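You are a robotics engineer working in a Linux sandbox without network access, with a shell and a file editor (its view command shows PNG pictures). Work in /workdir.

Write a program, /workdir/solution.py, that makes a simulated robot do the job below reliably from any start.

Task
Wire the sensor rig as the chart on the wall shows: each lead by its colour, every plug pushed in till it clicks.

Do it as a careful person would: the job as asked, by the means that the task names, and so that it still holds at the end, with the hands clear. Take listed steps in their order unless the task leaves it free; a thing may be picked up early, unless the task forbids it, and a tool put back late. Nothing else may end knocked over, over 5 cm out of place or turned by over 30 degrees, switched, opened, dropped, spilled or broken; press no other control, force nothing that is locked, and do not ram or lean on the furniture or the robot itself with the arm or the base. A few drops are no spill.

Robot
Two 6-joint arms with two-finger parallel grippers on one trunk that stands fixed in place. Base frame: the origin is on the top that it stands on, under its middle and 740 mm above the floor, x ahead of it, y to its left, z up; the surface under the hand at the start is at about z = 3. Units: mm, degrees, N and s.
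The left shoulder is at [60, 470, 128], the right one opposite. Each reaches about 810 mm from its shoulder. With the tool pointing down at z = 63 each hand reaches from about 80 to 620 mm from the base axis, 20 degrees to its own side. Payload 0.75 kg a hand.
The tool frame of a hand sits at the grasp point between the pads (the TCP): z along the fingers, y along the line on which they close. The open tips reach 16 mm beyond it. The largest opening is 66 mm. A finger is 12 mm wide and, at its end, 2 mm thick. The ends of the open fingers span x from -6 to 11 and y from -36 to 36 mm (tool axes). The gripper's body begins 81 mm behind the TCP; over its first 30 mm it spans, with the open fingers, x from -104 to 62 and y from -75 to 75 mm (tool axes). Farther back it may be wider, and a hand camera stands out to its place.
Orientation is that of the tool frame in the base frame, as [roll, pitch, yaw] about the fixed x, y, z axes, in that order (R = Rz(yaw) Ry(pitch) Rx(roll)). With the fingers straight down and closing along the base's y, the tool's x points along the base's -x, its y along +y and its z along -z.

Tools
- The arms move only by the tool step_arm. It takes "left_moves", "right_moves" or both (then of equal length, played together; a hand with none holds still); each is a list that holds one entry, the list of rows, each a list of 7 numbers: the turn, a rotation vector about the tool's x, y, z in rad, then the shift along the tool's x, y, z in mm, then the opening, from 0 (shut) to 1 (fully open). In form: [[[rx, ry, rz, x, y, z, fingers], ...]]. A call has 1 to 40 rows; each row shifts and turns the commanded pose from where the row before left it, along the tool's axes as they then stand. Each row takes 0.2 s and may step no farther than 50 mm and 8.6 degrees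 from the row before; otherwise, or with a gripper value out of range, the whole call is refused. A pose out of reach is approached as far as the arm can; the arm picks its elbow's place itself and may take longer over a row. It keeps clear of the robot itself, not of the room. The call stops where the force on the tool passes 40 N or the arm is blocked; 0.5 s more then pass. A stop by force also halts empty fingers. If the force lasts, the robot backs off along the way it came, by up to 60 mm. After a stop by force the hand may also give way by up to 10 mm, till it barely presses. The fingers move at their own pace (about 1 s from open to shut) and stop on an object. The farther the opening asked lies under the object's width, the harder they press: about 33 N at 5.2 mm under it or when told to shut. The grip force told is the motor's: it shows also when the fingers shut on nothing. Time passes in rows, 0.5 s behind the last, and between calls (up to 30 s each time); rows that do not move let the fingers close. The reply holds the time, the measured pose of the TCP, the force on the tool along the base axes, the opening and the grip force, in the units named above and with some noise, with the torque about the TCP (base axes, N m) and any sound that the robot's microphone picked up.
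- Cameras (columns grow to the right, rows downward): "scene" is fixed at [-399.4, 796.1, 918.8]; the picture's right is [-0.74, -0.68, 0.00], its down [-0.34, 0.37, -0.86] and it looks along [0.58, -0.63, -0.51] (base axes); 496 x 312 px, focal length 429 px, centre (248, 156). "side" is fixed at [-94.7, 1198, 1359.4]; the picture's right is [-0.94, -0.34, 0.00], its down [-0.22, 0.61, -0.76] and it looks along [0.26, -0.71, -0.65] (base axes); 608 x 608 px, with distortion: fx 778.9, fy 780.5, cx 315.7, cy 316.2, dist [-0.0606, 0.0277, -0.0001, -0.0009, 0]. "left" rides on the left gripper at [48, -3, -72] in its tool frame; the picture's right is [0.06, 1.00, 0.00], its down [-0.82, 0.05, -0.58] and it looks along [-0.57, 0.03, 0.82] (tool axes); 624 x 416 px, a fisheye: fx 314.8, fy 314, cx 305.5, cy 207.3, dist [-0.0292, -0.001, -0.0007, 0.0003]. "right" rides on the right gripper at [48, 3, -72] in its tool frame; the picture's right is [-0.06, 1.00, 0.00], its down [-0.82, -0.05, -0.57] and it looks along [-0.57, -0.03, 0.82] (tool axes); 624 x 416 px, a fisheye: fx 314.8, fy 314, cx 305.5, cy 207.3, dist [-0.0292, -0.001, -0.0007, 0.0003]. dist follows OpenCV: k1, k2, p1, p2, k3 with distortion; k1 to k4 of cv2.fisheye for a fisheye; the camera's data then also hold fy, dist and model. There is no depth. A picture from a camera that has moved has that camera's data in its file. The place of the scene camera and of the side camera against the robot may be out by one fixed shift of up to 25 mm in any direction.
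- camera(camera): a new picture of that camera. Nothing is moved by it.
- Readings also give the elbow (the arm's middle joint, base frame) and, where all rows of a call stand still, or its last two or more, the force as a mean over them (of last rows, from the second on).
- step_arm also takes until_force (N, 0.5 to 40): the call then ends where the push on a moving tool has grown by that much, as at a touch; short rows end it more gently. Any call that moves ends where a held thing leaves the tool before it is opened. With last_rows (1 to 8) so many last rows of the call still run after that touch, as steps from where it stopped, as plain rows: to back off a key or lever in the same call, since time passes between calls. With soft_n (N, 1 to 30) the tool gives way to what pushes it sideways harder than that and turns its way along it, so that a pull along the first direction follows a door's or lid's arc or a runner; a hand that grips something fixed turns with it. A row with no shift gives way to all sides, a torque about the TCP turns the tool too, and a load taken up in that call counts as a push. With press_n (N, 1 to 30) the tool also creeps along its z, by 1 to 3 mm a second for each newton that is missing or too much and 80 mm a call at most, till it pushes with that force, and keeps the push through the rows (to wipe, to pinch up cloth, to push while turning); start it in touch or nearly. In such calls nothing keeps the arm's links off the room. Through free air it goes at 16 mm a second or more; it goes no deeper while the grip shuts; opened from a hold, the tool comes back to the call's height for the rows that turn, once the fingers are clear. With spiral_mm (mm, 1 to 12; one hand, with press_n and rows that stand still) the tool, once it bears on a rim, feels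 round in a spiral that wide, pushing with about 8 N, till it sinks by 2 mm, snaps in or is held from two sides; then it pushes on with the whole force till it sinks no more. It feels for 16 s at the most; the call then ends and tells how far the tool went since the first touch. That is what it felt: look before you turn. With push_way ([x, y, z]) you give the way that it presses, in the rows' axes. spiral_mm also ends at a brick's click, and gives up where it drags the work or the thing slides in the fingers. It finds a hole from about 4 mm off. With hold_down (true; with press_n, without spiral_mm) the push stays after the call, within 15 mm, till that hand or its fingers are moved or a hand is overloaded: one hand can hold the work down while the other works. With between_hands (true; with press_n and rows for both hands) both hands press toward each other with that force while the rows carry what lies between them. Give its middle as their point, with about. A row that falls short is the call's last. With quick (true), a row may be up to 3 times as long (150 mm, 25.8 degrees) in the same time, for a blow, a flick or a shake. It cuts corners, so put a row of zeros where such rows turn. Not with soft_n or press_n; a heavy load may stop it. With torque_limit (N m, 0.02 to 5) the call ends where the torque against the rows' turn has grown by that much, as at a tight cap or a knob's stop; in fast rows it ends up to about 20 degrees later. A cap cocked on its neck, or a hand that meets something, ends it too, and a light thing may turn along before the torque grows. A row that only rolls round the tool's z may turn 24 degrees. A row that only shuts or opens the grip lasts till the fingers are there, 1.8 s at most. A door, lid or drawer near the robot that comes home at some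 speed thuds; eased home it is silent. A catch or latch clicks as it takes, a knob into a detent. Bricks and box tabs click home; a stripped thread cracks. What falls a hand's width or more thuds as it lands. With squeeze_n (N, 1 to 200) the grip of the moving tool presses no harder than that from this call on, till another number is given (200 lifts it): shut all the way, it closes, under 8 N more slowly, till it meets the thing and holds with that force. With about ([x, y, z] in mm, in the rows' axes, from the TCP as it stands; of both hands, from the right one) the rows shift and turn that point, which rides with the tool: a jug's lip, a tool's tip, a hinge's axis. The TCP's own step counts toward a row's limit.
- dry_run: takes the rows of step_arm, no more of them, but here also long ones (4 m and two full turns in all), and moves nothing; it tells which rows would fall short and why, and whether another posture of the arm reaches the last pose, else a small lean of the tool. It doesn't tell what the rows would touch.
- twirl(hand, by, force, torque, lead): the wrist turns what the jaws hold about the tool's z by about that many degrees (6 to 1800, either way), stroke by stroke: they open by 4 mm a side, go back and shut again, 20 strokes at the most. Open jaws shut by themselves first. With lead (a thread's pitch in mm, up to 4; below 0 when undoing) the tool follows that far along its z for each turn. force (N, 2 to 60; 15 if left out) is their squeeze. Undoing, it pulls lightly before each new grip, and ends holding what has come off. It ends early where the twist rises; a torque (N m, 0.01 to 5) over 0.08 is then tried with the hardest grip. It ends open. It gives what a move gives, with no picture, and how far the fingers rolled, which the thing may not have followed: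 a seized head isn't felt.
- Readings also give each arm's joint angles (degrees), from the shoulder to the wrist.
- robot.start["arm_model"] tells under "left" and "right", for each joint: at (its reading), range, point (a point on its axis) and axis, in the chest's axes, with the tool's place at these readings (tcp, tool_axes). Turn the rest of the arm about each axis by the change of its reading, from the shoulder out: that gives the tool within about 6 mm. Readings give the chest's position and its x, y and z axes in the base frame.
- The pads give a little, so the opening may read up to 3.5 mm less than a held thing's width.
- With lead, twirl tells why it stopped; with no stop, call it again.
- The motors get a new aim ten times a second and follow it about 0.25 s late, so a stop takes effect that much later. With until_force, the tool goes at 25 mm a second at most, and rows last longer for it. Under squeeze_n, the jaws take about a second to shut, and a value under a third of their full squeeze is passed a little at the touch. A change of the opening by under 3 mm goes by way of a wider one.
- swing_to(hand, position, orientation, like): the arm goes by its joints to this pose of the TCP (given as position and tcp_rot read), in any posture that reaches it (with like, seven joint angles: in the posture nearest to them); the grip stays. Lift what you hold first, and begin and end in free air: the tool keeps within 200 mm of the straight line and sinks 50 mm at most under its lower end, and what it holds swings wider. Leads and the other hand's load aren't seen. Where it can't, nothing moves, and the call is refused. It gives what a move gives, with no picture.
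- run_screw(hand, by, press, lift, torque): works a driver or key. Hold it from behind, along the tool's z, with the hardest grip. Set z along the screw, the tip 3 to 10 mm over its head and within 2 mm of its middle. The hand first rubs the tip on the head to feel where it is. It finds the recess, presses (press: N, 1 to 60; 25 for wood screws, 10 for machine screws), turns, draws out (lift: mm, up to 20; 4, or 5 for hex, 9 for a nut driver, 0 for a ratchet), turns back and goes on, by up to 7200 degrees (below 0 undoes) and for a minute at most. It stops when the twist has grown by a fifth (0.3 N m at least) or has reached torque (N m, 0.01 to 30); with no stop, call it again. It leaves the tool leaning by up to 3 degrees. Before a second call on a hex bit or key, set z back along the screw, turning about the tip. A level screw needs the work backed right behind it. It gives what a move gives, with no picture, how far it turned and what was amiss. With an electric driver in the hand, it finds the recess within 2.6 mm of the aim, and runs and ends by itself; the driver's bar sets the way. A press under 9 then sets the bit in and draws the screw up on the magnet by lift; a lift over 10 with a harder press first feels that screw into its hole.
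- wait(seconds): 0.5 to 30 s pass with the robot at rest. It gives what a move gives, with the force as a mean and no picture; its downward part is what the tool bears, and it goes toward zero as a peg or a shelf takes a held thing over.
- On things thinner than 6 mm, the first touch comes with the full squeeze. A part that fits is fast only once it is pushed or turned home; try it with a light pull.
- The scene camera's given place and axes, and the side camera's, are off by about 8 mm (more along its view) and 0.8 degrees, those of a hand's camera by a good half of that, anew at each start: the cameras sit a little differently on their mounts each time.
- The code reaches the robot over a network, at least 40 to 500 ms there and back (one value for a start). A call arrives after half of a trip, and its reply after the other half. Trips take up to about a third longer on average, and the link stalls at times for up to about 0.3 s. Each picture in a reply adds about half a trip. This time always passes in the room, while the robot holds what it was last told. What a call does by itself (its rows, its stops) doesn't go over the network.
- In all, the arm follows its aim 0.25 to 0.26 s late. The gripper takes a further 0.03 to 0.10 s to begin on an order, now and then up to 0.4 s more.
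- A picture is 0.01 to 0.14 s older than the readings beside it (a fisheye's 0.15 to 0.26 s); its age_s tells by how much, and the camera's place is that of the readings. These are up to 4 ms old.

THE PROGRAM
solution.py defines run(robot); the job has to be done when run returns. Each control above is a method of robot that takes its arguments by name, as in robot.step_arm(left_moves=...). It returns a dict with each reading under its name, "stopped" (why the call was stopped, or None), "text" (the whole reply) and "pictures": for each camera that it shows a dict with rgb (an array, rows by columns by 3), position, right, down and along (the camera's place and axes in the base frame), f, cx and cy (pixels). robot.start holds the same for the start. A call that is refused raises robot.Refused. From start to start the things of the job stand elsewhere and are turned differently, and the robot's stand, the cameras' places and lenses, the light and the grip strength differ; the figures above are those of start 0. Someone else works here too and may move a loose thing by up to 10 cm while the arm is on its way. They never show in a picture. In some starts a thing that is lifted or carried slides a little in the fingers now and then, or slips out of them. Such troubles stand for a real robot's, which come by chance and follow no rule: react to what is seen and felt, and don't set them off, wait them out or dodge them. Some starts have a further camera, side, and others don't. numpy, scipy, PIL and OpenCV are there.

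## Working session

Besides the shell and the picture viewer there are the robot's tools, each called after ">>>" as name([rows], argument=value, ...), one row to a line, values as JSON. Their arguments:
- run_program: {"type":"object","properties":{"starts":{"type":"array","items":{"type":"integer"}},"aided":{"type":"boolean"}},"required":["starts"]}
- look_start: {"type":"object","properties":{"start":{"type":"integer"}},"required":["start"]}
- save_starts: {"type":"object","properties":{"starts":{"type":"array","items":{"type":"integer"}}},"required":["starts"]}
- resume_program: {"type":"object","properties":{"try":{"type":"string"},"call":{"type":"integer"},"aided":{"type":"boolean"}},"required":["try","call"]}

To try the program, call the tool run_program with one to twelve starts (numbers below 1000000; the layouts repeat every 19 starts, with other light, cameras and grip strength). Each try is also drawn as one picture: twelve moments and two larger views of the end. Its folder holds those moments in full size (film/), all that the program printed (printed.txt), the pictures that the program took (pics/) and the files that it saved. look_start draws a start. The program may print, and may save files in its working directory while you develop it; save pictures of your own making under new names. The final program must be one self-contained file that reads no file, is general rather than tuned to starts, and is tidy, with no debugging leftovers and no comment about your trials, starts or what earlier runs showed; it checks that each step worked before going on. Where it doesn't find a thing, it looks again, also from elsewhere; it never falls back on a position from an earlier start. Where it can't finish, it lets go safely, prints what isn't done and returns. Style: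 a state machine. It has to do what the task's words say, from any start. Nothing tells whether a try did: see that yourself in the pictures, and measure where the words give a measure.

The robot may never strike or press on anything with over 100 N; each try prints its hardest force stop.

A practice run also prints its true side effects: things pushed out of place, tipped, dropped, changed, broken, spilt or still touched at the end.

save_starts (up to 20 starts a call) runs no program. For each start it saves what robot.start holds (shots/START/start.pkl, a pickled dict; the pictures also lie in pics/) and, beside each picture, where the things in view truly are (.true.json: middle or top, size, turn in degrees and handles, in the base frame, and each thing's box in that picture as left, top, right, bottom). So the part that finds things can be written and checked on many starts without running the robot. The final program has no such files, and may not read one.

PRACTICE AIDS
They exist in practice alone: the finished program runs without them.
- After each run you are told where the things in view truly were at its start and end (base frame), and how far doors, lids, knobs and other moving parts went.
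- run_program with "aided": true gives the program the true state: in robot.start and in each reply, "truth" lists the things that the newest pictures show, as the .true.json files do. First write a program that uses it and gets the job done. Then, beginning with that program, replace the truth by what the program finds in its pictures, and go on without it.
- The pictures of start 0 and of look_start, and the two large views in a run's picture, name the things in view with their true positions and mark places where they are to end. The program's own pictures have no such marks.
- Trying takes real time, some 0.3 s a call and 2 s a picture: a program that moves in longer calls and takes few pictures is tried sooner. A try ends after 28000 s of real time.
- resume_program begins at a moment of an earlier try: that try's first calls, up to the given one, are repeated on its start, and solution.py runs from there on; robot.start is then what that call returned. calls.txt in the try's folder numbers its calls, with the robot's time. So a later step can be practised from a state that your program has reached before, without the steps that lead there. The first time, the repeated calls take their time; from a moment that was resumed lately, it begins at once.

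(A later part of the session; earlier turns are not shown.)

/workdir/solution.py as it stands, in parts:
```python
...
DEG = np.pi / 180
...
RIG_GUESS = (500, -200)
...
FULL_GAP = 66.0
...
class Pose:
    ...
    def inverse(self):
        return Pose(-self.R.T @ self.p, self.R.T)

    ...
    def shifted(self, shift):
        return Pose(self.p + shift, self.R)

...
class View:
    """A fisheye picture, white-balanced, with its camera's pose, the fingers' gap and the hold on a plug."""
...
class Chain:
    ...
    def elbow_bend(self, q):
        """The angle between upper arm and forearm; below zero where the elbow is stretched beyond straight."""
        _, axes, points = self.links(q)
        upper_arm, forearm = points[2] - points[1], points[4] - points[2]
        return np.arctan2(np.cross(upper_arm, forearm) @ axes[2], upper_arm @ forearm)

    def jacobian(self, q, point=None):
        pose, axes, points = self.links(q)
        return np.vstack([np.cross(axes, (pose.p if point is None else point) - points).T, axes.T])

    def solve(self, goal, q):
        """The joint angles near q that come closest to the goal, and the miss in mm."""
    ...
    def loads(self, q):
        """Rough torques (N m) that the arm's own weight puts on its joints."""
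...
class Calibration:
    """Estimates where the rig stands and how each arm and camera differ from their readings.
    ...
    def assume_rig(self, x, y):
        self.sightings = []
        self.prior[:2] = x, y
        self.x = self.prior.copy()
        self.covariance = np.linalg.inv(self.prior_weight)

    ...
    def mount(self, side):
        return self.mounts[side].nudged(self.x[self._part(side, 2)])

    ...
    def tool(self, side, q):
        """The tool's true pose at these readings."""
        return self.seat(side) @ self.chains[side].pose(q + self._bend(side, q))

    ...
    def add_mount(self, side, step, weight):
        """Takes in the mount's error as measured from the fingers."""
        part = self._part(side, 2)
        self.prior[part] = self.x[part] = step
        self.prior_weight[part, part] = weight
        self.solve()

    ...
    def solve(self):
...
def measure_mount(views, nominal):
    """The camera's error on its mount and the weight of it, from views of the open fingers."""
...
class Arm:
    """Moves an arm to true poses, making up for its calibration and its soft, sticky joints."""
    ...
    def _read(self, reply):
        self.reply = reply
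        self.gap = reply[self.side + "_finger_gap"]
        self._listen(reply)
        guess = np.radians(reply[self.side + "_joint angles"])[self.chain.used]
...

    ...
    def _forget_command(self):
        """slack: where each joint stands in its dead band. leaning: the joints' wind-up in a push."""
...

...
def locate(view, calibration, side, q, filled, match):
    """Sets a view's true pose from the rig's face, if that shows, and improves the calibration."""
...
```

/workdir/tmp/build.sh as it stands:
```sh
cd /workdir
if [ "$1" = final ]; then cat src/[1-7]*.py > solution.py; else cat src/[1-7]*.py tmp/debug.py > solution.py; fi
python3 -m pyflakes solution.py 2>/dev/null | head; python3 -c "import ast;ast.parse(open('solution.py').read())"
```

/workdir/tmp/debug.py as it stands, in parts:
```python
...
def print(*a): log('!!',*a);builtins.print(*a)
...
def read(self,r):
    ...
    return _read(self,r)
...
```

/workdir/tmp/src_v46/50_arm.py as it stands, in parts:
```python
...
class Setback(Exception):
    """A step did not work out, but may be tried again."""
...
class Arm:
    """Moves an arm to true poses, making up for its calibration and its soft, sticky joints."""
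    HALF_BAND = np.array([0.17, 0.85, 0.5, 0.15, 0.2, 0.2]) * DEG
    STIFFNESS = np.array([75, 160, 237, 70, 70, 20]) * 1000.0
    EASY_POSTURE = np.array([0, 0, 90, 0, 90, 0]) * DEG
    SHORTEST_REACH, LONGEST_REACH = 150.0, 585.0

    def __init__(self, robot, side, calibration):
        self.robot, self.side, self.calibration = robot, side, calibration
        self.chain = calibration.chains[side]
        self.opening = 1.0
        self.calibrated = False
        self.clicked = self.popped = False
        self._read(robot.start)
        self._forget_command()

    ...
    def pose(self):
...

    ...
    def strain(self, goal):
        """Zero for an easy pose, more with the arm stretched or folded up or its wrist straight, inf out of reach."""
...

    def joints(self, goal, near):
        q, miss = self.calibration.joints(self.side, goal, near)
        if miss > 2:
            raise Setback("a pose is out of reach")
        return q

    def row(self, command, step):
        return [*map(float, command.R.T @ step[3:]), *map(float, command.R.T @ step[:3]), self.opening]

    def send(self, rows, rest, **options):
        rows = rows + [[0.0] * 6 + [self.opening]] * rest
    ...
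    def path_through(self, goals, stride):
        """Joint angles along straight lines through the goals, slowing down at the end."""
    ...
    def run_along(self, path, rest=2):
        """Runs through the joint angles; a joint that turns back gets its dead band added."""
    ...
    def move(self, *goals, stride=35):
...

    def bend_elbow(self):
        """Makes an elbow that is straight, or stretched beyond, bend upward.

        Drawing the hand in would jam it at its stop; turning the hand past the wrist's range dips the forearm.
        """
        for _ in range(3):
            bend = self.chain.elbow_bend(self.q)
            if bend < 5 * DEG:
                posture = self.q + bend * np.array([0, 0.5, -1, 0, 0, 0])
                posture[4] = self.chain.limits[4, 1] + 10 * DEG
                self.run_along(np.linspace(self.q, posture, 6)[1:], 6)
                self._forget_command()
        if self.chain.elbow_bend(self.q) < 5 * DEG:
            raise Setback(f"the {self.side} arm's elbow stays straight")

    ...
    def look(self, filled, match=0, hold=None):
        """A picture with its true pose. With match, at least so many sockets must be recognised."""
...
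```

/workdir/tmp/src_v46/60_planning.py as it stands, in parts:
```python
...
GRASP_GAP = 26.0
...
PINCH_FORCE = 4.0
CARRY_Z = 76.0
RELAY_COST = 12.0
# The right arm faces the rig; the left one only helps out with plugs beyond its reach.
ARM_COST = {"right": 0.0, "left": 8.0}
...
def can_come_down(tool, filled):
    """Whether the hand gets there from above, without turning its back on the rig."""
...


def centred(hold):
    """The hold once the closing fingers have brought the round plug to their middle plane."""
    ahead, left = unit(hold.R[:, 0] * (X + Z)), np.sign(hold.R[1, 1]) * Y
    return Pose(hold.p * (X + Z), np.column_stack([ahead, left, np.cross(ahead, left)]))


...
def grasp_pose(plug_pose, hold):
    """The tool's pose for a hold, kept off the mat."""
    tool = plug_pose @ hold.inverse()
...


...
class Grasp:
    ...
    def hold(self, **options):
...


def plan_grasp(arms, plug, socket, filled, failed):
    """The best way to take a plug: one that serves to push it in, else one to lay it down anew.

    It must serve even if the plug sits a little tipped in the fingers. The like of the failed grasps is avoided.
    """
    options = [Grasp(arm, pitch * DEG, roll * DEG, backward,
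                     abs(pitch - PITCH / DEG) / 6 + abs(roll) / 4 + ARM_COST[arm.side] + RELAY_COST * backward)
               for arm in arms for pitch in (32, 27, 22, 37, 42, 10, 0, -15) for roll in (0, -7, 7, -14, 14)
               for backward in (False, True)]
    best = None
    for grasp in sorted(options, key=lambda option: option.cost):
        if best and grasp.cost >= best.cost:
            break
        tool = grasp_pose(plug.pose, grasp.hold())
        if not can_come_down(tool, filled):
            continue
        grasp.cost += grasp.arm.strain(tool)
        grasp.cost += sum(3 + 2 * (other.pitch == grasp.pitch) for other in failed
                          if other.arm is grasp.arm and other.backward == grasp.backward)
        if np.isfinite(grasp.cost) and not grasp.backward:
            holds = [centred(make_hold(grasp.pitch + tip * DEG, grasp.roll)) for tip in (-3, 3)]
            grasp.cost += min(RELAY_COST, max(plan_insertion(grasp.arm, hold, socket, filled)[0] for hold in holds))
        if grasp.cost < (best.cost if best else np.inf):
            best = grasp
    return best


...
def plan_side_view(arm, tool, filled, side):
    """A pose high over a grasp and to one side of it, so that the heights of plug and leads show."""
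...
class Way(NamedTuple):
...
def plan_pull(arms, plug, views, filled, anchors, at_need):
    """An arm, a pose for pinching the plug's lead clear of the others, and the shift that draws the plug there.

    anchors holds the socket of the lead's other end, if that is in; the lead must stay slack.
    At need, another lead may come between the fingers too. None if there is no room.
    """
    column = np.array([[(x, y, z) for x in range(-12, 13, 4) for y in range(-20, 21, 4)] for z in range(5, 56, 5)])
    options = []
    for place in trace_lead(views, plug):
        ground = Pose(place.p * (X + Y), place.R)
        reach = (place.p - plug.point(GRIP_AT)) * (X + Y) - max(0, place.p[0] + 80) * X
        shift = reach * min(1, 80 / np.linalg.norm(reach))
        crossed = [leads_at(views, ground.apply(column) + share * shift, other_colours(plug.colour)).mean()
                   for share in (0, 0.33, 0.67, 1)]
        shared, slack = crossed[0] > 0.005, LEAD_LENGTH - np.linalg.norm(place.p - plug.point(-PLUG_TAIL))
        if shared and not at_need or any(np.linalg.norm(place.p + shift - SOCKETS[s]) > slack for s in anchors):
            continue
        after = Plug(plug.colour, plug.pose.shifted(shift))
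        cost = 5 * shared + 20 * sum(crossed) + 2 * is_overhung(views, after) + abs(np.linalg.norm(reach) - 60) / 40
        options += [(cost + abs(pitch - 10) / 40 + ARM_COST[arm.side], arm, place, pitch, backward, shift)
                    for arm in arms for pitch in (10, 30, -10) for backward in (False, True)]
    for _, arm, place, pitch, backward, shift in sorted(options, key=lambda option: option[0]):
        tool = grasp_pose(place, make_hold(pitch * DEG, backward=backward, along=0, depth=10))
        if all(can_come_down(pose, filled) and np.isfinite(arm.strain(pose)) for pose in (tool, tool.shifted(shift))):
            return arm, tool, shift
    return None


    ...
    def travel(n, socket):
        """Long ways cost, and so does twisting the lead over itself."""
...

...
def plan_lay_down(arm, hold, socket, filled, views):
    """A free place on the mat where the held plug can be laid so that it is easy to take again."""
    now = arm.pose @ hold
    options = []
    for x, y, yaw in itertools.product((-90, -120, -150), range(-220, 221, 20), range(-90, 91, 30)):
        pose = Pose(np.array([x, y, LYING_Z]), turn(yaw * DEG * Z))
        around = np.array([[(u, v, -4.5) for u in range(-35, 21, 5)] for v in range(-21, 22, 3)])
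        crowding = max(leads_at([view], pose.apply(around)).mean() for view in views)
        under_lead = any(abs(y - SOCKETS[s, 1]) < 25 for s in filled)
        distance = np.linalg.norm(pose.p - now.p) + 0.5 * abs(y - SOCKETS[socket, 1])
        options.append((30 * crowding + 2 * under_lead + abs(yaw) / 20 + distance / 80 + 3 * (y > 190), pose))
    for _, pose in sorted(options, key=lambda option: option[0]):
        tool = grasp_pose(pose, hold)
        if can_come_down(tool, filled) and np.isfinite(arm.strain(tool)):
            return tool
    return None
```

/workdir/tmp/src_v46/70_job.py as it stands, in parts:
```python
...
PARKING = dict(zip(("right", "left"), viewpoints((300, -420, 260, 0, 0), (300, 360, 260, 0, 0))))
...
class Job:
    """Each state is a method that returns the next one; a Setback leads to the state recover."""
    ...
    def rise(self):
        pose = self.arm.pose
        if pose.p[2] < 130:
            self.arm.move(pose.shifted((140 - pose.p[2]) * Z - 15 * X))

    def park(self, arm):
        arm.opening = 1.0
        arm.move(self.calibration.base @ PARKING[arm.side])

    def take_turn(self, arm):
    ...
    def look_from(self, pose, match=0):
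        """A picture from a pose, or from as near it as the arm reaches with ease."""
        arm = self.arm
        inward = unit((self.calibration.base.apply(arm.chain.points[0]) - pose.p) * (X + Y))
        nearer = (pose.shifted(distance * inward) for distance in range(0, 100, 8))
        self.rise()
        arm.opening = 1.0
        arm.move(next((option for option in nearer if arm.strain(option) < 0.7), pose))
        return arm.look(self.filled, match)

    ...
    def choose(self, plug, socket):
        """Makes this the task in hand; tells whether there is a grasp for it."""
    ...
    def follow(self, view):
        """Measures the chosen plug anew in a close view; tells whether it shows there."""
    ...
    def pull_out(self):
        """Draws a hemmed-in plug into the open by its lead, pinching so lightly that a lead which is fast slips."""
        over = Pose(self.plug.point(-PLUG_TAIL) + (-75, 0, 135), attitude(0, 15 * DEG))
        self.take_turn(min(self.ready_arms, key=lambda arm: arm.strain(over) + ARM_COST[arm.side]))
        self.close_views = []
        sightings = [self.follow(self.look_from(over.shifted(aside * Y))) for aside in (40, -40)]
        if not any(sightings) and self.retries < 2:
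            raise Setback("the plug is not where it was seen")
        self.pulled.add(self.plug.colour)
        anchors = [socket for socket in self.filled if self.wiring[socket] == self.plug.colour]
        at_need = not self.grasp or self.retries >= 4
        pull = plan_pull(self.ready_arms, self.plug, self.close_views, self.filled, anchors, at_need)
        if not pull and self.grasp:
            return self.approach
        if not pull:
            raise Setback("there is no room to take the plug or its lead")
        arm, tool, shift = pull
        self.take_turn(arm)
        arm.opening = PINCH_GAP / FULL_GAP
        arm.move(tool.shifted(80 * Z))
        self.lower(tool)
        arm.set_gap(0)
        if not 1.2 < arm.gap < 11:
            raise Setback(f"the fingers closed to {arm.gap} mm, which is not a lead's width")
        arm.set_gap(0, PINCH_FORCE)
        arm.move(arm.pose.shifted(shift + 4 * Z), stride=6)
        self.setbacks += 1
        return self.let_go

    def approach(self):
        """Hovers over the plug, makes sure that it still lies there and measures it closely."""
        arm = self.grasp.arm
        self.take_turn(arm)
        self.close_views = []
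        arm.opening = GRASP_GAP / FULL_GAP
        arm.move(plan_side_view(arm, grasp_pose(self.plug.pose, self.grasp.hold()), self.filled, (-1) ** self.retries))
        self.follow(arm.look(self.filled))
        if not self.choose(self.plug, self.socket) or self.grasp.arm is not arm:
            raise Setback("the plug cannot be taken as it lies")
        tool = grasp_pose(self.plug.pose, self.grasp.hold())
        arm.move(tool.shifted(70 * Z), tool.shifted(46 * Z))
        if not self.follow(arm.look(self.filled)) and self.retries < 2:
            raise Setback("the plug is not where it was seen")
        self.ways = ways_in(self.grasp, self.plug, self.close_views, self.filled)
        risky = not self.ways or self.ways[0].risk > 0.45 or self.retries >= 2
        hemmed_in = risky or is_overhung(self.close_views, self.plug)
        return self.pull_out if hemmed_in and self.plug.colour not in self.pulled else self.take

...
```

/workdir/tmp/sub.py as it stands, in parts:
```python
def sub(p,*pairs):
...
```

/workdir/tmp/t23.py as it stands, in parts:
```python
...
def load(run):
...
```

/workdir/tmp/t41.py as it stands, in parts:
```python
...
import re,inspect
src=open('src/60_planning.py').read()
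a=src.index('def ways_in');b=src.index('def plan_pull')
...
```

```bash
cd /workdir; python3 - <<'E'
exec(open('tmp/sub.py').read())
sub('src/50_arm.py',('''    def joints(self, goal, near):
        q, miss = self.calibration.joints(self.side, goal, near)
        if miss > 2:
            raise Setback("a pose is out of reach")
        return q
''','''    def joints(self, goal, near):
        q, miss = self.calibration.joints(self.side, goal, near)
        if miss > 2 or self.chain.elbow_bend(q) < self.LEAST_BEND:
            raise Setback("a pose is out of reach")
        return q

    def reaches(self, goal):
        q, miss = self.calibration.joints(self.side, goal, self.EASY_POSTURE)
        return miss < 1 and self.chain.elbow_bend(q) > 1.5 * self.LEAST_BEND
'''),('''    SHORTEST_REACH, LONGEST_REACH = 150.0, 585.0
''','''    SHORTEST_REACH, LONGEST_REACH = 150.0, 585.0
    LEAST_BEND = 10 * DEG
'''),('''    def bend_elbow(self):''','''    def travel(self, goal):
        """Goes through free air: straight, or by the joints where the straight way leads out of reach."""
        try:
            path = self.path_through([goal], 35)
        except Setback:
            path = np.linspace(self.q, self.joints(goal, self.EASY_POSTURE), 17)[1:]
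        self.run_along(path)

    def lift(self, height):
        """Raises the hand and draws it back a little; where that is out of reach, the shoulder alone raises it."""
        try:
            path = self.path_through([self.pose.shifted(height * Z - 15 * X)], 35)
        except Setback:
            swing = np.array([0, height / self.chain.jacobian(self.q)[2, 1], 0, 0, 0, 0])
            path = np.linspace(self.q, self.q + swing, 7)[1:]
        self.run_along(path)

    def bend_elbow(self):'''))
sub('src/60_planning.py',('''def centred(hold):''','''def strain_from_above(arm, tool):
    """The arm's strain at a pose; inf if it cannot hover over it."""
    return arm.strain(tool) if arm.reaches(tool.shifted(80 * Z)) else np.inf


def centred(hold):'''),
('''        grasp.cost += grasp.arm.strain(tool)
''','''        grasp.cost += strain_from_above(grasp.arm, tool)
'''),
('''        if all(can_come_down(pose, filled) and np.isfinite(arm.strain(pose)) for pose in (tool, tool.shifted(shift))):
''','''        ends = tool, tool.shifted(shift)
        if all(can_come_down(pose, filled) and np.isfinite(strain_from_above(arm, pose)) for pose in ends):
'''),
('''        if can_come_down(tool, filled) and np.isfinite(arm.strain(tool)):
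            return tool
''','''        if can_come_down(tool, filled) and np.isfinite(strain_from_above(arm, tool)):
            return tool
'''))
sub('src/70_job.py',('''        pose = self.arm.pose
        if pose.p[2] < 130:
            self.arm.move(pose.shifted((140 - pose.p[2]) * Z - 15 * X))
''','''        height = self.arm.pose.p[2]
        if height < 130:
            self.arm.lift(140 - height)
'''),
('arm.move(self.calibration.base @ PARKING[arm.side])','arm.travel(self.calibration.base @ PARKING[arm.side])'),
('arm.move(next((option for','arm.travel(next((option for'),
('arm.move(tool.shifted(80 * Z))','arm.travel(tool.shifted(80 * Z))'),
('''        arm = self.grasp.arm
        self.take_turn(arm)
        self.close_views = []
        arm.opening = GRASP_GAP / FULL_GAP
        arm.move(plan_side_view(arm, grasp_pose(self.plug.pose, self.grasp.hold()), self.filled, (-1) ** self.retries))
        self.follow(arm.look(self.filled))
        if not self.choose(self.plug, self.socket) or self.grasp.arm is not arm:
            raise Setback("the plug cannot be taken as it lies")
''','''        arm, planned = self.grasp.arm, self.grasp
        self.take_turn(arm)
        self.close_views = []
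        arm.opening = GRASP_GAP / FULL_GAP
        arm.travel(plan_side_view(arm, grasp_pose(self.plug.pose, planned.hold()), self.filled, (-1) ** self.retries))
        self.follow(arm.look(self.filled))
        if not self.choose(self.plug, self.socket):
            return self.pull_out
        if self.grasp.arm is not arm:
            self.failed.append((self.socket, planned))
            raise Setback("the plug lies better for the other arm")
'''))
E
bash tmp/build.sh final; awk 'length>120' solution.py; grep -n "def plan_side_view" -A9 solution.py
```

```text
1442:def plan_side_view(arm, tool, filled, side):
1443-    """A pose high over a grasp and to one side of it, so that the heights of plug and leads show."""
1444-    for aside in (-45 * side, 45 * side, 0):
1445-        pose = Pose(offset(tool, 25, aside, 110).p, attitude(heading(-backward_of(tool)), 8 * DEG))
1446-        if not collides(pose, filled) and arm.strain(pose) < 1:
1447-            return pose
1448-    return tool.shifted(95 * Z)
1449-
1450-
1451-class Way(NamedTuple):
```

```bash
cd /workdir; python3 - <<'E'
exec(open('tmp/sub.py').read())
sub('src/60_planning.py',('CARRY_Z = 76.0\n','CARRY_Z = 76.0\nHOVER = 90.0\n'),('tool.shifted(80 * Z)','tool.shifted(HOVER * Z)'),('tool.shifted(95 * Z)','tool.shifted(HOVER * Z)'))
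sub('src/70_job.py',('arm.travel(tool.shifted(80 * Z))','arm.travel(tool.shifted(HOVER * Z))'))
E
bash tmp/build.sh final
cat > tmp/mkharness.py <<'E'
# usage: mkharness.py run_dir start open_sockets first_state
import pickle,json,glob,sys,base64,numpy as np
from PIL import Image
import subprocess
subprocess.run('bash tmp/build.sh final',shell=True)
exec(open('solution.py').read())
run_dir,st,opened,first=sys.argv[1:5]
start=pickle.load(open(f'shots/{st}/start.pkl','rb'))
cal=Calibration(start);cal.assume_rig(*RIG_GUESS)
def pic(f):
    d=json.load(open(f[:-4]+'.json'));d['rgb']=np.array(Image.open(f).convert('RGB'));return d
files=[f for f in sorted(glob.glob(run_dir+'/pics/*.png')) if '/000_' not in f]
views={'left':[],'right':[]};mount={'left':None,'right':None}
for n,f in enumerate(files[:14]):
    side='left' if 'left' in f else 'right'
    if side=='right' and views['left']: break
    v=View(pic(f),start[side+'_finger_gap'])
    q,miss=cal.chains[side].solve(v.reported@cal.mounts[side].inverse(),Arm.EASY_POSTURE)
    vs=views[side]
    m=6 if n==0 else (3 if sum(x.located for x in vs)<2 else 2)
    if side=='right' and len(vs)>=5: m=0
    locate(v,cal,side,q,(),m);vs.append(v)
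    if not mount[side] and len(vs)>=3:
        mount[side]=measure_mount(vs,cal.mounts[side])
        if mount[side]: cal.add_mount(side,*mount[side])
print([v.located for s in views for v in views[s]],cal.x[:4])
def plain(o):
    if isinstance(o,dict): return {k:plain(v) for k,v in o.items()}
    return o.tolist() if isinstance(o,np.ndarray) else o
for p in start['pictures'].values(): p['rgb']=np.zeros((4,4,3))
S=dict(start=plain({k:v for k,v in start.items() if k not in('text','truth')}),cal={k:getattr(cal,k).tolist() for k in('x','prior','prior_weight','covariance')},
  sightings=[(s,q.tolist(),p.p.tolist(),p.R.tolist(),w.tolist()) for s,q,p,w in cal.sightings])
subprocess.run('bash tmp/build.sh',shell=True)
open('solution.py','a').write(f'''
import json
S=json.loads({json.dumps(S)!r})
def run(robot):
    class Proxy:
        start=S['start'];Refused=robot.Refused
        step_arm=staticmethod(robot.step_arm);camera=staticmethod(robot.camera)
    job=Job(Proxy);c=job.calibration
    for k,v in S['cal'].items(): setattr(c,k,np.array(v))
    c.sightings=[(s,np.array(q),Pose(np.array(p),np.array(R)),np.array(w)) for s,q,p,R,w in S['sightings']]
    JOB[:]=[job]
    reading=robot.wait(seconds=0.5)
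    for arm in job.arms: arm.calibrated=True;arm._read(reading);arm._forget_command()
    job.wiring={{2: 'blue', 4: 'green', 3: 'yellow', 5: 'orange', 1: 'blue', 7: 'green', 0: 'yellow', 6: 'orange'}}
    job.filled=set(range(8))-set({opened});job.latched=set(job.filled)
    job.find_rig=job.{first}
    job.run()
''')
E
python3 tmp/mkharness.py runs/067_start600041 600041 "[2]" let_go
```

```text
[True, True, True, True, True, True, True, True, True, True, True] [ 4.75892978e+02 -2.00491199e+02 -1.54484399e+00 -3.32253129e-03]
```

>>> resume_program(try="067_start600041", call=547)

```text
start 600041: the program ran to its end; ended at 963 s after 81 calls; force stops 0; side effects: none; picture: runs/069_start600041/film.png
truly, at the start (base frame, mm): yellow lead middle [215.0, -210.0, 7.0]; yellow plug middle [299.0, -112.0, 11.0], turned -54.0 degrees; yellow plug middle [334.0, -181.0, 11.0], turned -62.0 degrees; blue lead middle [283.0, -85.0, 6.0]; blue plug middle [390.0, -17.0, 11.0], turned -77.0 degrees; blue plug middle [409.0, -98.0, 11.0], turned -77.0 degrees; orange lead middle [308.0, -413.0, 6.0]; orange plug middle [426.0, -367.0, 11.0], turned -88.0 degrees; orange plug middle [429.0, -451.0, 11.0], turned -88.0 degrees; green lead middle [296.0, -270.0, 6.0]; green plug middle [421.0, -248.0, 11.0], turned -100.0 degrees; green plug middle [407.0, -331.0, 11.0], turned -99.0 degrees; small oiler middle [210.0, 180.0, 59.0], turned -90.0 degrees; marking blue tin middle [210.0, 255.0, 16.0], turned -90.0 degrees; red caddy middle [400.0, 290.0, 15.0], turned -90.0 degrees; orange oilstone middle [200.0, 338.0, 13.0], turned 0.0 degrees
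truly, at the end (base frame, mm): yellow lead middle [356.0, -69.0, 28.0]; yellow plug middle [461.0, 40.0, 53.0], turned -90.0 degrees; yellow plug middle [461.0, -177.0, 53.0], turned -91.0 degrees; blue lead middle [381.0, -38.0, 34.0]; blue plug middle [461.0, -50.0, 52.0], turned 92.0 degrees; blue plug middle [461.0, -132.0, 52.0], turned 91.0 degrees; orange lead middle [345.0, -303.0, 29.0]; orange plug middle [460.0, -268.0, 53.0], turned -90.0 degrees; orange plug middle [461.0, -351.0, 53.0], turned -89.0 degrees; green lead middle [359.0, -320.0, 30.0]; green plug middle [461.0, -223.0, 53.0], turned -90.0 degrees; green plug middle [460.0, -441.0, 53.0], turned -88.0 degrees; black loupe middle [210.0, 410.0, 20.0], turned -90.0 degrees; orange oilstone middle [200.0, 338.0, 13.0], turned 0.0 degrees; red caddy middle [400.0, 290.0, 15.0], turned -90.0 degrees; marking blue tin middle [210.0, 255.0, 16.0], turned -90.0 degrees
The rig is wired as the chart shows.
```

```bash
cd /workdir; grep -v '^#trace' runs/069_start600041/log.txt | grep -v 'in socket' | cut -c1-160; python3 tmp/mkharness.py runs/067_start600041 600041 "[1]" survey
```

```text
838s pic0 let_go 
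842s pic1 survey blue [-132.4   92.5   10.4] h-113 -> 2 right p32 r0 b1 c12.0
853s pic3 approach [-133.5   91.4   11.4] tilt -5 fit 0.75 risk 0.00
# retreat 9 way.back 0
867s pic4 take gap 13.8 hold [-11.8  -0.2  20.4]
884s pic5 line_up entry [-2.9 -0.3 -0.8] bias [ 0.  -0.1  0.2] hold [-12.1  -0.2  20.9] pitch 29 roll 0 F 0
896s pic5 push entry [ 8.5 -0.4  0.7] bias [ 0.  -0.1  0.2] hold [-12.1  -0.2  20.9] pitch 30 roll 0 F 16
900s pic5 survey 
912s pic9 inspect 
936s pic10 press_home 
940s pic10 survey 
957s pic15 inspect 
!! The rig is wired as the chart shows.
[True, True, True, True, True, True, True, True, True, True, True] [ 4.75892978e+02 -2.00491199e+02 -1.54484399e+00 -3.32253129e-03]
```

>>> resume_program(try="067_start600041", call=374)

```text
start 600041: the program ran to its end; ended at 872 s after 198 calls; force stops 0; side effects: none; picture: runs/070_start600041/film.png
truly, at the start (base frame, mm): yellow lead middle [215.0, -210.0, 7.0]; yellow plug middle [299.0, -112.0, 11.0], turned -54.0 degrees; yellow plug middle [334.0, -181.0, 11.0], turned -62.0 degrees; blue lead middle [283.0, -85.0, 6.0]; blue plug middle [390.0, -17.0, 11.0], turned -77.0 degrees; blue plug middle [409.0, -98.0, 11.0], turned -77.0 degrees; orange lead middle [308.0, -413.0, 6.0]; orange plug middle [426.0, -367.0, 11.0], turned -88.0 degrees; orange plug middle [429.0, -451.0, 11.0], turned -88.0 degrees; green lead middle [296.0, -270.0, 6.0]; green plug middle [421.0, -248.0, 11.0], turned -100.0 degrees; green plug middle [407.0, -331.0, 11.0], turned -99.0 degrees; small oiler middle [210.0, 180.0, 59.0], turned -90.0 degrees; marking blue tin middle [210.0, 255.0, 16.0], turned -90.0 degrees; red caddy middle [400.0, 290.0, 15.0], turned -90.0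 degrees; orange oilstone middle [200.0, 338.0, 13.0], turned 0.0 degrees
truly, at the end (base frame, mm): yellow lead middle [356.0, -69.0, 29.0]; yellow plug middle [461.0, 40.0, 52.0], turned -90.0 degrees; yellow plug middle [461.0, -177.0, 53.0], turned -90.0 degrees; blue lead middle [378.0, -36.0, 35.0]; blue plug middle [460.0, -132.0, 52.0], turned 96.0 degrees; blue plug middle [461.0, -50.0, 54.0], turned 90.0 degrees; orange lead middle [345.0, -303.0, 29.0]; orange plug middle [460.0, -268.0, 53.0], turned -90.0 degrees; orange plug middle [461.0, -351.0, 53.0], turned -89.0 degrees; green lead middle [359.0, -320.0, 30.0]; green plug middle [461.0, -223.0, 53.0], turned -90.0 degrees; green plug middle [460.0, -441.0, 53.0], turned -88.0 degrees; black loupe middle [210.0, 410.0, 20.0], turned -90.0 degrees; orange oilstone middle [200.0, 338.0, 13.0], turned 0.0 degrees; red caddy middle [400.0, 290.0, 15.0], turned -90.0 degrees; marking blue tin middle [210.0, 255.0, 16.0], turned -90.0 degrees
take: the fingers closed to 0.0 mm, which is not a plug's width
The rig is wired as the chart shows.
```

```bash
cd /workdir; grep -v '^#trace' runs/070_start600041/log.txt | cut -c1-160
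```

```text
556s pic1 survey blue [-53.7  -4.5  11.1] h-126 -> 1 right p0 r-14 b1 c20.8
559s pic2 approach [-57.7   0.   17.9] tilt -29 fit 0.84 risk 9.00
# pull right [-53.  51.  52.] [-23.  39.   0.]
586s pic4 pull_out gap 4.0 F 4.4
590s pic4 let_go 
603s pic8 survey blue [-47.7   0.4  10.5] h0 -> 1 none no grasp
# pull right [-76.  75.  57.] [-22.  55.   0.]
628s pic10 pull_out gap 7.4 F 6.0
632s pic10 let_go 
635s pic11 survey blue [-78.3  36.4  10.9] h-89 -> 1 right p32 r7 b0 c1.8
642s pic13 approach [-80.7  39.5  14.3] tilt -18 fit 0.92 risk 0.00
653s pic13 take gap 0.0 hold None
!! take: the fingers closed to 0.0 mm, which is not a plug's width
654s pic13 recover 
659s pic13 let_go 
671s pic17 survey blue [-84.   22.8  11.1] h-97 -> 1 right p37 r7 b0 c2.6
678s pic19 approach [-85.3  25.5  13.4] tilt -16 fit 0.86 risk 0.25
# pull right [-83. 101.  37.] [ 3. 62.  0.]
708s pic21 pull_out gap 7.7 F 5.3
712s pic21 let_go 
716s pic22 survey blue [-91.8  63.7  11.6] h-113 -> 1 right p32 r0 b1 c12.0
727s pic24 approach [-92.3  63.3  12.5] tilt -12 fit 0.79 risk 0.00
heard pop 735.4
739s pic25 take gap 12.8 hold [-13.5  -1.1  24.2]
760s pic26 line_up entry [-1.9 -1.6 -0.7] bias [ 0.3 -0.2  0. ] hold [-13.8  -0.6  25.2] pitch 19 roll 0 F 0
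774s pic26 push entry [11.  -0.9  2.9] bias [ 0.3 -0.2  0. ] hold [-13.8  -0.6  25.2] pitch 20 roll 0 F 18
778s pic26 survey 
  in socket 1 (1.4, 0.85)
  in socket 0 (0.0, 0.96)
  in socket 2 None
  in socket 4 None
  in socket 3 (0.3, 0.96)
  in socket 4 (0.4, 0.96)
  in socket 3 (-0.0, 0.68)
  in socket 5 (-0.9, 0.94)
  in socket 7 (-0.3, 0.94)
  in socket 6 (0.2, 0.96)
  in socket 2 None
  in socket 4 (0.7, 0.69)
  in socket 3 (1.1, 0.68)
  in socket 5 (-1.2, 0.75)
  in socket 2 None
  in socket 1 (2.0, 0.85)
  in socket 0 None
  in socket 1 (1.7, 0.88)
  in socket 0 (-0.2, 0.96)
798s pic33 inspect 
801s pic34 survey blue [-32.9  59.   10.6] h-16 -> 2 right p32 r0 b0 c0.0
806s pic36 approach [-33.   59.   10.6] tilt -1 fit 0.94 risk 0.00
819s pic37 take gap 13.2 hold [-10.2  -0.1  20. ]
833s pic38 line_up entry [-2.2  0.1 -0.5] bias [-0.  -0.2  0.3] hold [-10.2  -0.1  19.9] pitch 32 roll 0 F 18
846s pic38 push entry [ 8.9 -0.2  0.3] bias [-0.  -0.2  0.3] hold [-10.2  -0.1  19.9] pitch 33 roll 0 F 16
849s pic38 survey 
  in socket 1 (1.8, 0.85)
  in socket 0 (0.0, 0.96)
  in socket 2 (-1.2, 0.96)
  in socket 4 None
  in socket 3 (0.2, 0.94)
  in socket 4 (0.5, 0.96)
  in socket 3 (0.1, 0.65)
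  in socket 5 (-0.8, 0.94)
  in socket 7 (-0.6, 0.93)
  in socket 6 (-0.0, 0.94)
  in socket 2 None
  in socket 1 (2.1, 0.81)
  in socket 0 (-1.3, 0.56)
  in socket 1 (2.0, 0.94)
  in socket 0 (-0.3, 0.97)
868s pic44 inspect 
!! The rig is wired as the chart shows.
```

```bash
cd /workdir; bash tmp/build.sh final; awk 'length>120' solution.py; cp solution.py tmp/sol_v47.py; rm -rf tmp/src_v47; cp -r src tmp/src_v47; grep -c "pickle\|json\|truth" solution.py; wc -l solution.py
```

```text
0
2104 solution.py
```

>>> run_program(starts=[600007,600046,600047,600048,600049])

```text
start 600007: the program ran to its end; ended at 559 s after 418 calls; force stops 0; side effects: none; picture: runs/071_start600007/film.png
truly, at the start (base frame, mm): yellow lead middle [168.0, -228.0, 6.0]; yellow plug middle [288.0, -186.0, 11.0], turned -90.0 degrees; yellow plug middle [288.0, -269.0, 11.0], turned -90.0 degrees; blue lead middle [288.0, -15.0, 6.0]; blue plug middle [412.0, -37.0, 11.0], turned -120.0 degrees; blue plug middle [371.0, -110.0, 11.0], turned -120.0 degrees; orange lead middle [285.0, -323.0, 7.0]; orange plug middle [401.0, -272.0, 11.0], turned -85.0 degrees; orange plug middle [408.0, -356.0, 11.0], turned -85.0 degrees; green lead middle [240.0, -265.0, 7.0]; green plug middle [361.0, -226.0, 11.0], turned -92.0 degrees; green plug middle [358.0, -311.0, 11.0], turned -92.0 degrees; small oiler middle [210.0, 180.0, 59.0], turned -90.0 degrees; marking blue tin middle [210.0, 255.0, 16.0], turned -90.0 degrees; red caddy middle [400.0, 290.0, 15.0], turned -90.0 degrees; orange oilstone middle [200.0, 338.0, 13.0], turned 0.0 degrees
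truly, at the end (base frame, mm): yellow lead middle [354.0, -68.0, 34.0]; yellow plug middle [461.0, 40.0, 52.0], turned -89.0 degrees; yellow plug middle [461.0, -178.0, 53.0], turned -89.0 degrees; blue lead middle [345.0, -88.0, 27.0]; blue plug middle [461.0, -50.0, 53.0], turned -89.0 degrees; blue plug middle [461.0, -132.0, 52.0], turned -89.0 degrees; orange lead middle [345.0, -314.0, 31.0]; orange plug middle [461.0, -268.0, 54.0], turned -89.0 degrees; orange plug middle [461.0, -350.0, 54.0], turned -90.0 degrees; green lead middle [353.0, -332.0, 34.0]; green plug middle [460.0, -223.0, 53.0], turned -90.0 degrees; green plug middle [460.0, -440.0, 54.0], turned -90.0 degrees; black loupe middle [210.0, 410.0, 20.0], turned -90.0 degrees; orange oilstone middle [200.0, 338.0, 13.0], turned 0.0 degrees; red caddy middle [400.0, 290.0, 15.0], turned -90.0 degrees; marking blue tin middle [210.0, 255.0, 16.0], turned -90.0 degrees
The rig is wired as the chart shows.

start 600046: the program ran to its end; ended at 714 s after 532 calls; force stops 0; side effects: none; picture: runs/071_start600046/film.png
truly, at the start (base frame, mm): yellow lead middle [182.0, -163.0, 6.0]; yellow plug middle [297.0, -111.0, 11.0], turned -85.0 degrees; yellow plug middle [304.0, -194.0, 11.0], turned -85.0 degrees; blue lead middle [242.0, 29.0, 6.0]; blue plug middle [368.0, 43.0, 11.0], turned -103.0 degrees; blue plug middle [349.0, -39.0, 11.0], turned -103.0 degrees; orange lead middle [274.0, -342.0, 8.0]; orange plug middle [397.0, -375.0, 11.0], turned -122.0 degrees; orange plug middle [350.0, -443.0, 11.0], turned -125.0 degrees; green lead middle [302.0, -265.0, 6.0]; green plug middle [392.0, -176.0, 11.0], turned -65.0 degrees; green plug middle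 [428.0, -252.0, 11.0], turned -65.0 degrees; black loupe middle [210.0, 410.0, 20.0], turned -90.0 degrees; red caddy middle [400.0, 290.0, 15.0], turned -90.0 degrees; orange oilstone middle [200.0, 338.0, 13.0], turned 0.0 degrees; marking blue tin middle [210.0, 255.0, 16.0], turned -90.0 degrees
truly, at the end (base frame, mm): yellow lead middle [355.0, -68.0, 33.0]; yellow plug middle [461.0, 40.0, 52.0], turned -89.0 degrees; yellow plug middle [461.0, -177.0, 52.0], turned -91.0 degrees; blue lead middle [345.0, -88.0, 28.0]; blue plug middle [461.0, -50.0, 52.0], turned -91.0 degrees; blue plug middle [461.0, -133.0, 54.0], turned -89.0 degrees; orange lead middle [344.0, -309.0, 31.0]; orange plug middle [462.0, -267.0, 53.0], turned -90.0 degrees; orange plug middle [461.0, -350.0, 53.0], turned -90.0 degrees; green lead middle [354.0, -332.0, 34.0]; green plug middle [461.0, -223.0, 54.0], turned -89.0 degrees; green plug middle [460.0, -440.0, 54.0], turned -90.0 degrees; black loupe middle [210.0, 410.0, 20.0], turned -90.0 degrees; orange oilstone middle [200.0, 338.0, 13.0], turned 0.0 degrees; red caddy middle [400.0, 290.0, 15.0], turned -90.0 degrees; marking blue tin middle [210.0, 255.0, 16.0], turned -90.0 degrees
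The rig is wired as the chart shows.

start 600047: the program ran to its end; ended at 616 s after 432 calls; force stops 0; side effects: none; picture: runs/071_start600047/film.png
truly, at the start (base frame, mm): yellow lead middle [218.0, -149.0, 6.0]; yellow plug middle [324.0, -79.0, 11.0], turned -76.0 degrees; yellow plug middle [345.0, -160.0, 11.0], turned -76.0 degrees; blue lead middle [277.0, -2.0, 6.0]; blue plug middle [389.0, 58.0, 11.0], turned -81.0 degrees; blue plug middle [402.0, -25.0, 11.0], turned -81.0 degrees; orange lead middle [175.0, -322.0, 6.0]; orange plug middle [298.0, -290.0, 11.0], turned -95.0 degrees; orange plug middle [291.0, -374.0, 11.0], turned -95.0 degrees; green lead middle [308.0, -293.0, 6.0]; green plug middle [410.0, -218.0, 11.0], turned -73.0 degrees; green plug middle [435.0, -298.0, 11.0], turned -73.0 degrees; black loupe middle [210.0, 410.0, 20.0], turned -90.0 degrees; red caddy middle [400.0, 290.0, 15.0], turned -90.0 degrees; orange oilstone middle [200.0, 338.0, 13.0], turned 0.0 degrees; marking blue tin middle [210.0, 255.0, 16.0], turned -90.0 degrees
truly, at the end (base frame, mm): yellow lead middle [355.0, -68.0, 30.0]; yellow plug middle [461.0, 40.0, 52.0], turned -90.0 degrees; yellow plug middle [461.0, -178.0, 53.0], turned -89.0 degrees; blue lead middle [345.0, -87.0, 30.0]; blue plug middle [461.0, -50.0, 52.0], turned -91.0 degrees; blue plug middle [461.0, -132.0, 53.0], turned -90.0 degrees; orange lead middle [345.0, -312.0, 30.0]; orange plug middle [460.0, -268.0, 53.0], turned -89.0 degrees; orange plug middle [461.0, -350.0, 53.0], turned -90.0 degrees; green lead middle [354.0, -332.0, 34.0]; green plug middle [461.0, -223.0, 54.0], turned -89.0 degrees; green plug middle [461.0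, -440.0, 54.0], turned -90.0 degrees; black loupe middle [210.0, 410.0, 20.0], turned -90.0 degrees; orange oilstone middle [200.0, 338.0, 13.0], turned 0.0 degrees; red caddy middle [400.0, 290.0, 15.0], turned -90.0 degrees; marking blue tin middle [210.0, 255.0, 16.0], turned -90.0 degrees
press_home: stopped in row 4 (right hand): the arm was blocked; the commanded pose is now the measured one
The rig is wired as the chart shows.

start 600048: the program ran to its end; ended at 665 s after 435 calls; force stops 0; side effects: none; picture: runs/071_start600048/film.png
truly, at the start (base frame, mm): yellow lead middle [173.0, -261.0, 6.0]; yellow plug middle [285.0, -202.0, 11.0], turned -82.0 degrees; yellow plug middle [297.0, -285.0, 11.0], turned -82.0 degrees; blue lead middle [240.0, 22.0, 6.0]; blue plug middle [360.0, 61.0, 11.0], turned -91.0 degrees; blue plug middle [359.0, -23.0, 11.0], turned -91.0 degrees; orange lead middle [280.0, -384.0, 6.0]; orange plug middle [406.0, -371.0, 11.0], turned -103.0 degrees; orange plug middle [386.0, -453.0, 11.0], turned -103.0 degrees; green lead middle [297.0, -243.0, 11.0]; green plug middle [416.0, -213.0, 11.0], turned -94.0 degrees; green plug middle [411.0, -298.0, 11.0], turned -93.0 degrees; black loupe middle [210.0, 410.0, 20.0], turned -90.0 degrees; red caddy middle [400.0, 290.0, 15.0], turned -90.0 degrees; orange oilstone middle [200.0, 338.0, 13.0], turned 0.0 degrees; marking blue tin middle [210.0, 255.0, 16.0], turned -90.0 degrees
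truly, at the end (base frame, mm): yellow lead middle [355.0, -66.0, 28.0]; yellow plug middle [461.0, 40.0, 52.0], turned -89.0 degrees; yellow plug middle [461.0, -177.0, 52.0], turned -89.0 degrees; blue lead middle [345.0, -95.0, 29.0]; blue plug middle [461.0, -50.0, 52.0], turned -90.0 degrees; blue plug middle [461.0, -133.0, 53.0], turned -90.0 degrees; orange lead middle [345.0, -306.0, 30.0]; orange plug middle [461.0, -268.0, 53.0], turned -89.0 degrees; orange plug middle [461.0, -350.0, 54.0], turned -90.0 degrees; green lead middle [355.0, -329.0, 33.0]; green plug middle [460.0, -223.0, 53.0], turned -89.0 degrees; green plug middle [461.0, -440.0, 53.0], turned -91.0 degrees; black loupe middle [210.0, 410.0, 20.0], turned -90.0 degrees; orange oilstone middle [200.0, 338.0, 13.0], turned 0.0 degrees; red caddy middle [400.0, 290.0, 15.0], turned -90.0 degrees; marking blue tin middle [210.0, 255.0, 16.0], turned -90.0 degrees
The rig is wired as the chart shows.

start 600049: the program ran to its end; ended at 548 s after 398 calls; force stops 0; side effects: none; picture: runs/071_start600049/film.png
truly, at the start (base frame, mm): yellow lead middle [215.0, -157.0, 6.0]; yellow plug middle [323.0, -92.0, 11.0], turned -77.0 degrees; yellow plug middle [341.0, -173.0, 11.0], turned -79.0 degrees; blue lead middle [228.0, 15.0, 6.0]; blue plug middle [349.0, 51.0, 11.0], turned -93.0 degrees; blue plug middle [345.0, -33.0, 11.0], turned -93.0 degrees; orange lead middle [265.0, -378.0, 6.0]; orange plug middle [391.0, -373.0, 11.0], turned -107.0 degrees; orange plug middle [366.0, -453.0, 11.0], turned -107.0 degrees; green lead middle [270.0, -253.0, 6.0]; green plug middle [395.0, -233.0, 11.0], turned -101.0 degrees; green plug middle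 [379.0, -316.0, 11.0], turned -101.0 degrees; small oiler middle [210.0, 180.0, 59.0], turned -90.0 degrees; marking blue tin middle [210.0, 255.0, 16.0], turned -90.0 degrees; red caddy middle [400.0, 290.0, 15.0], turned -90.0 degrees; orange oilstone middle [200.0, 338.0, 13.0], turned 0.0 degrees
truly, at the end (base frame, mm): yellow lead middle [355.0, -69.0, 32.0]; yellow plug middle [461.0, 40.0, 53.0], turned -89.0 degrees; yellow plug middle [461.0, -178.0, 53.0], turned -89.0 degrees; blue lead middle [345.0, -86.0, 29.0]; blue plug middle [461.0, -50.0, 53.0], turned -89.0 degrees; blue plug middle [461.0, -132.0, 53.0], turned -90.0 degrees; orange lead middle [345.0, -305.0, 30.0]; orange plug middle [460.0, -268.0, 53.0], turned -90.0 degrees; orange plug middle [461.0, -350.0, 54.0], turned -91.0 degrees; green lead middle [354.0, -333.0, 33.0]; green plug middle [460.0, -223.0, 54.0], turned -89.0 degrees; green plug middle [460.0, -440.0, 54.0], turned -90.0 degrees; black loupe middle [210.0, 410.0, 20.0], turned -90.0 degrees; orange oilstone middle [200.0, 338.0, 13.0], turned 0.0 degrees; red caddy middle [400.0, 290.0, 15.0], turned -90.0 degrees; marking blue tin middle [210.0, 255.0, 16.0], turned -90.0 degrees
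The rig is wired as the chart shows.
```

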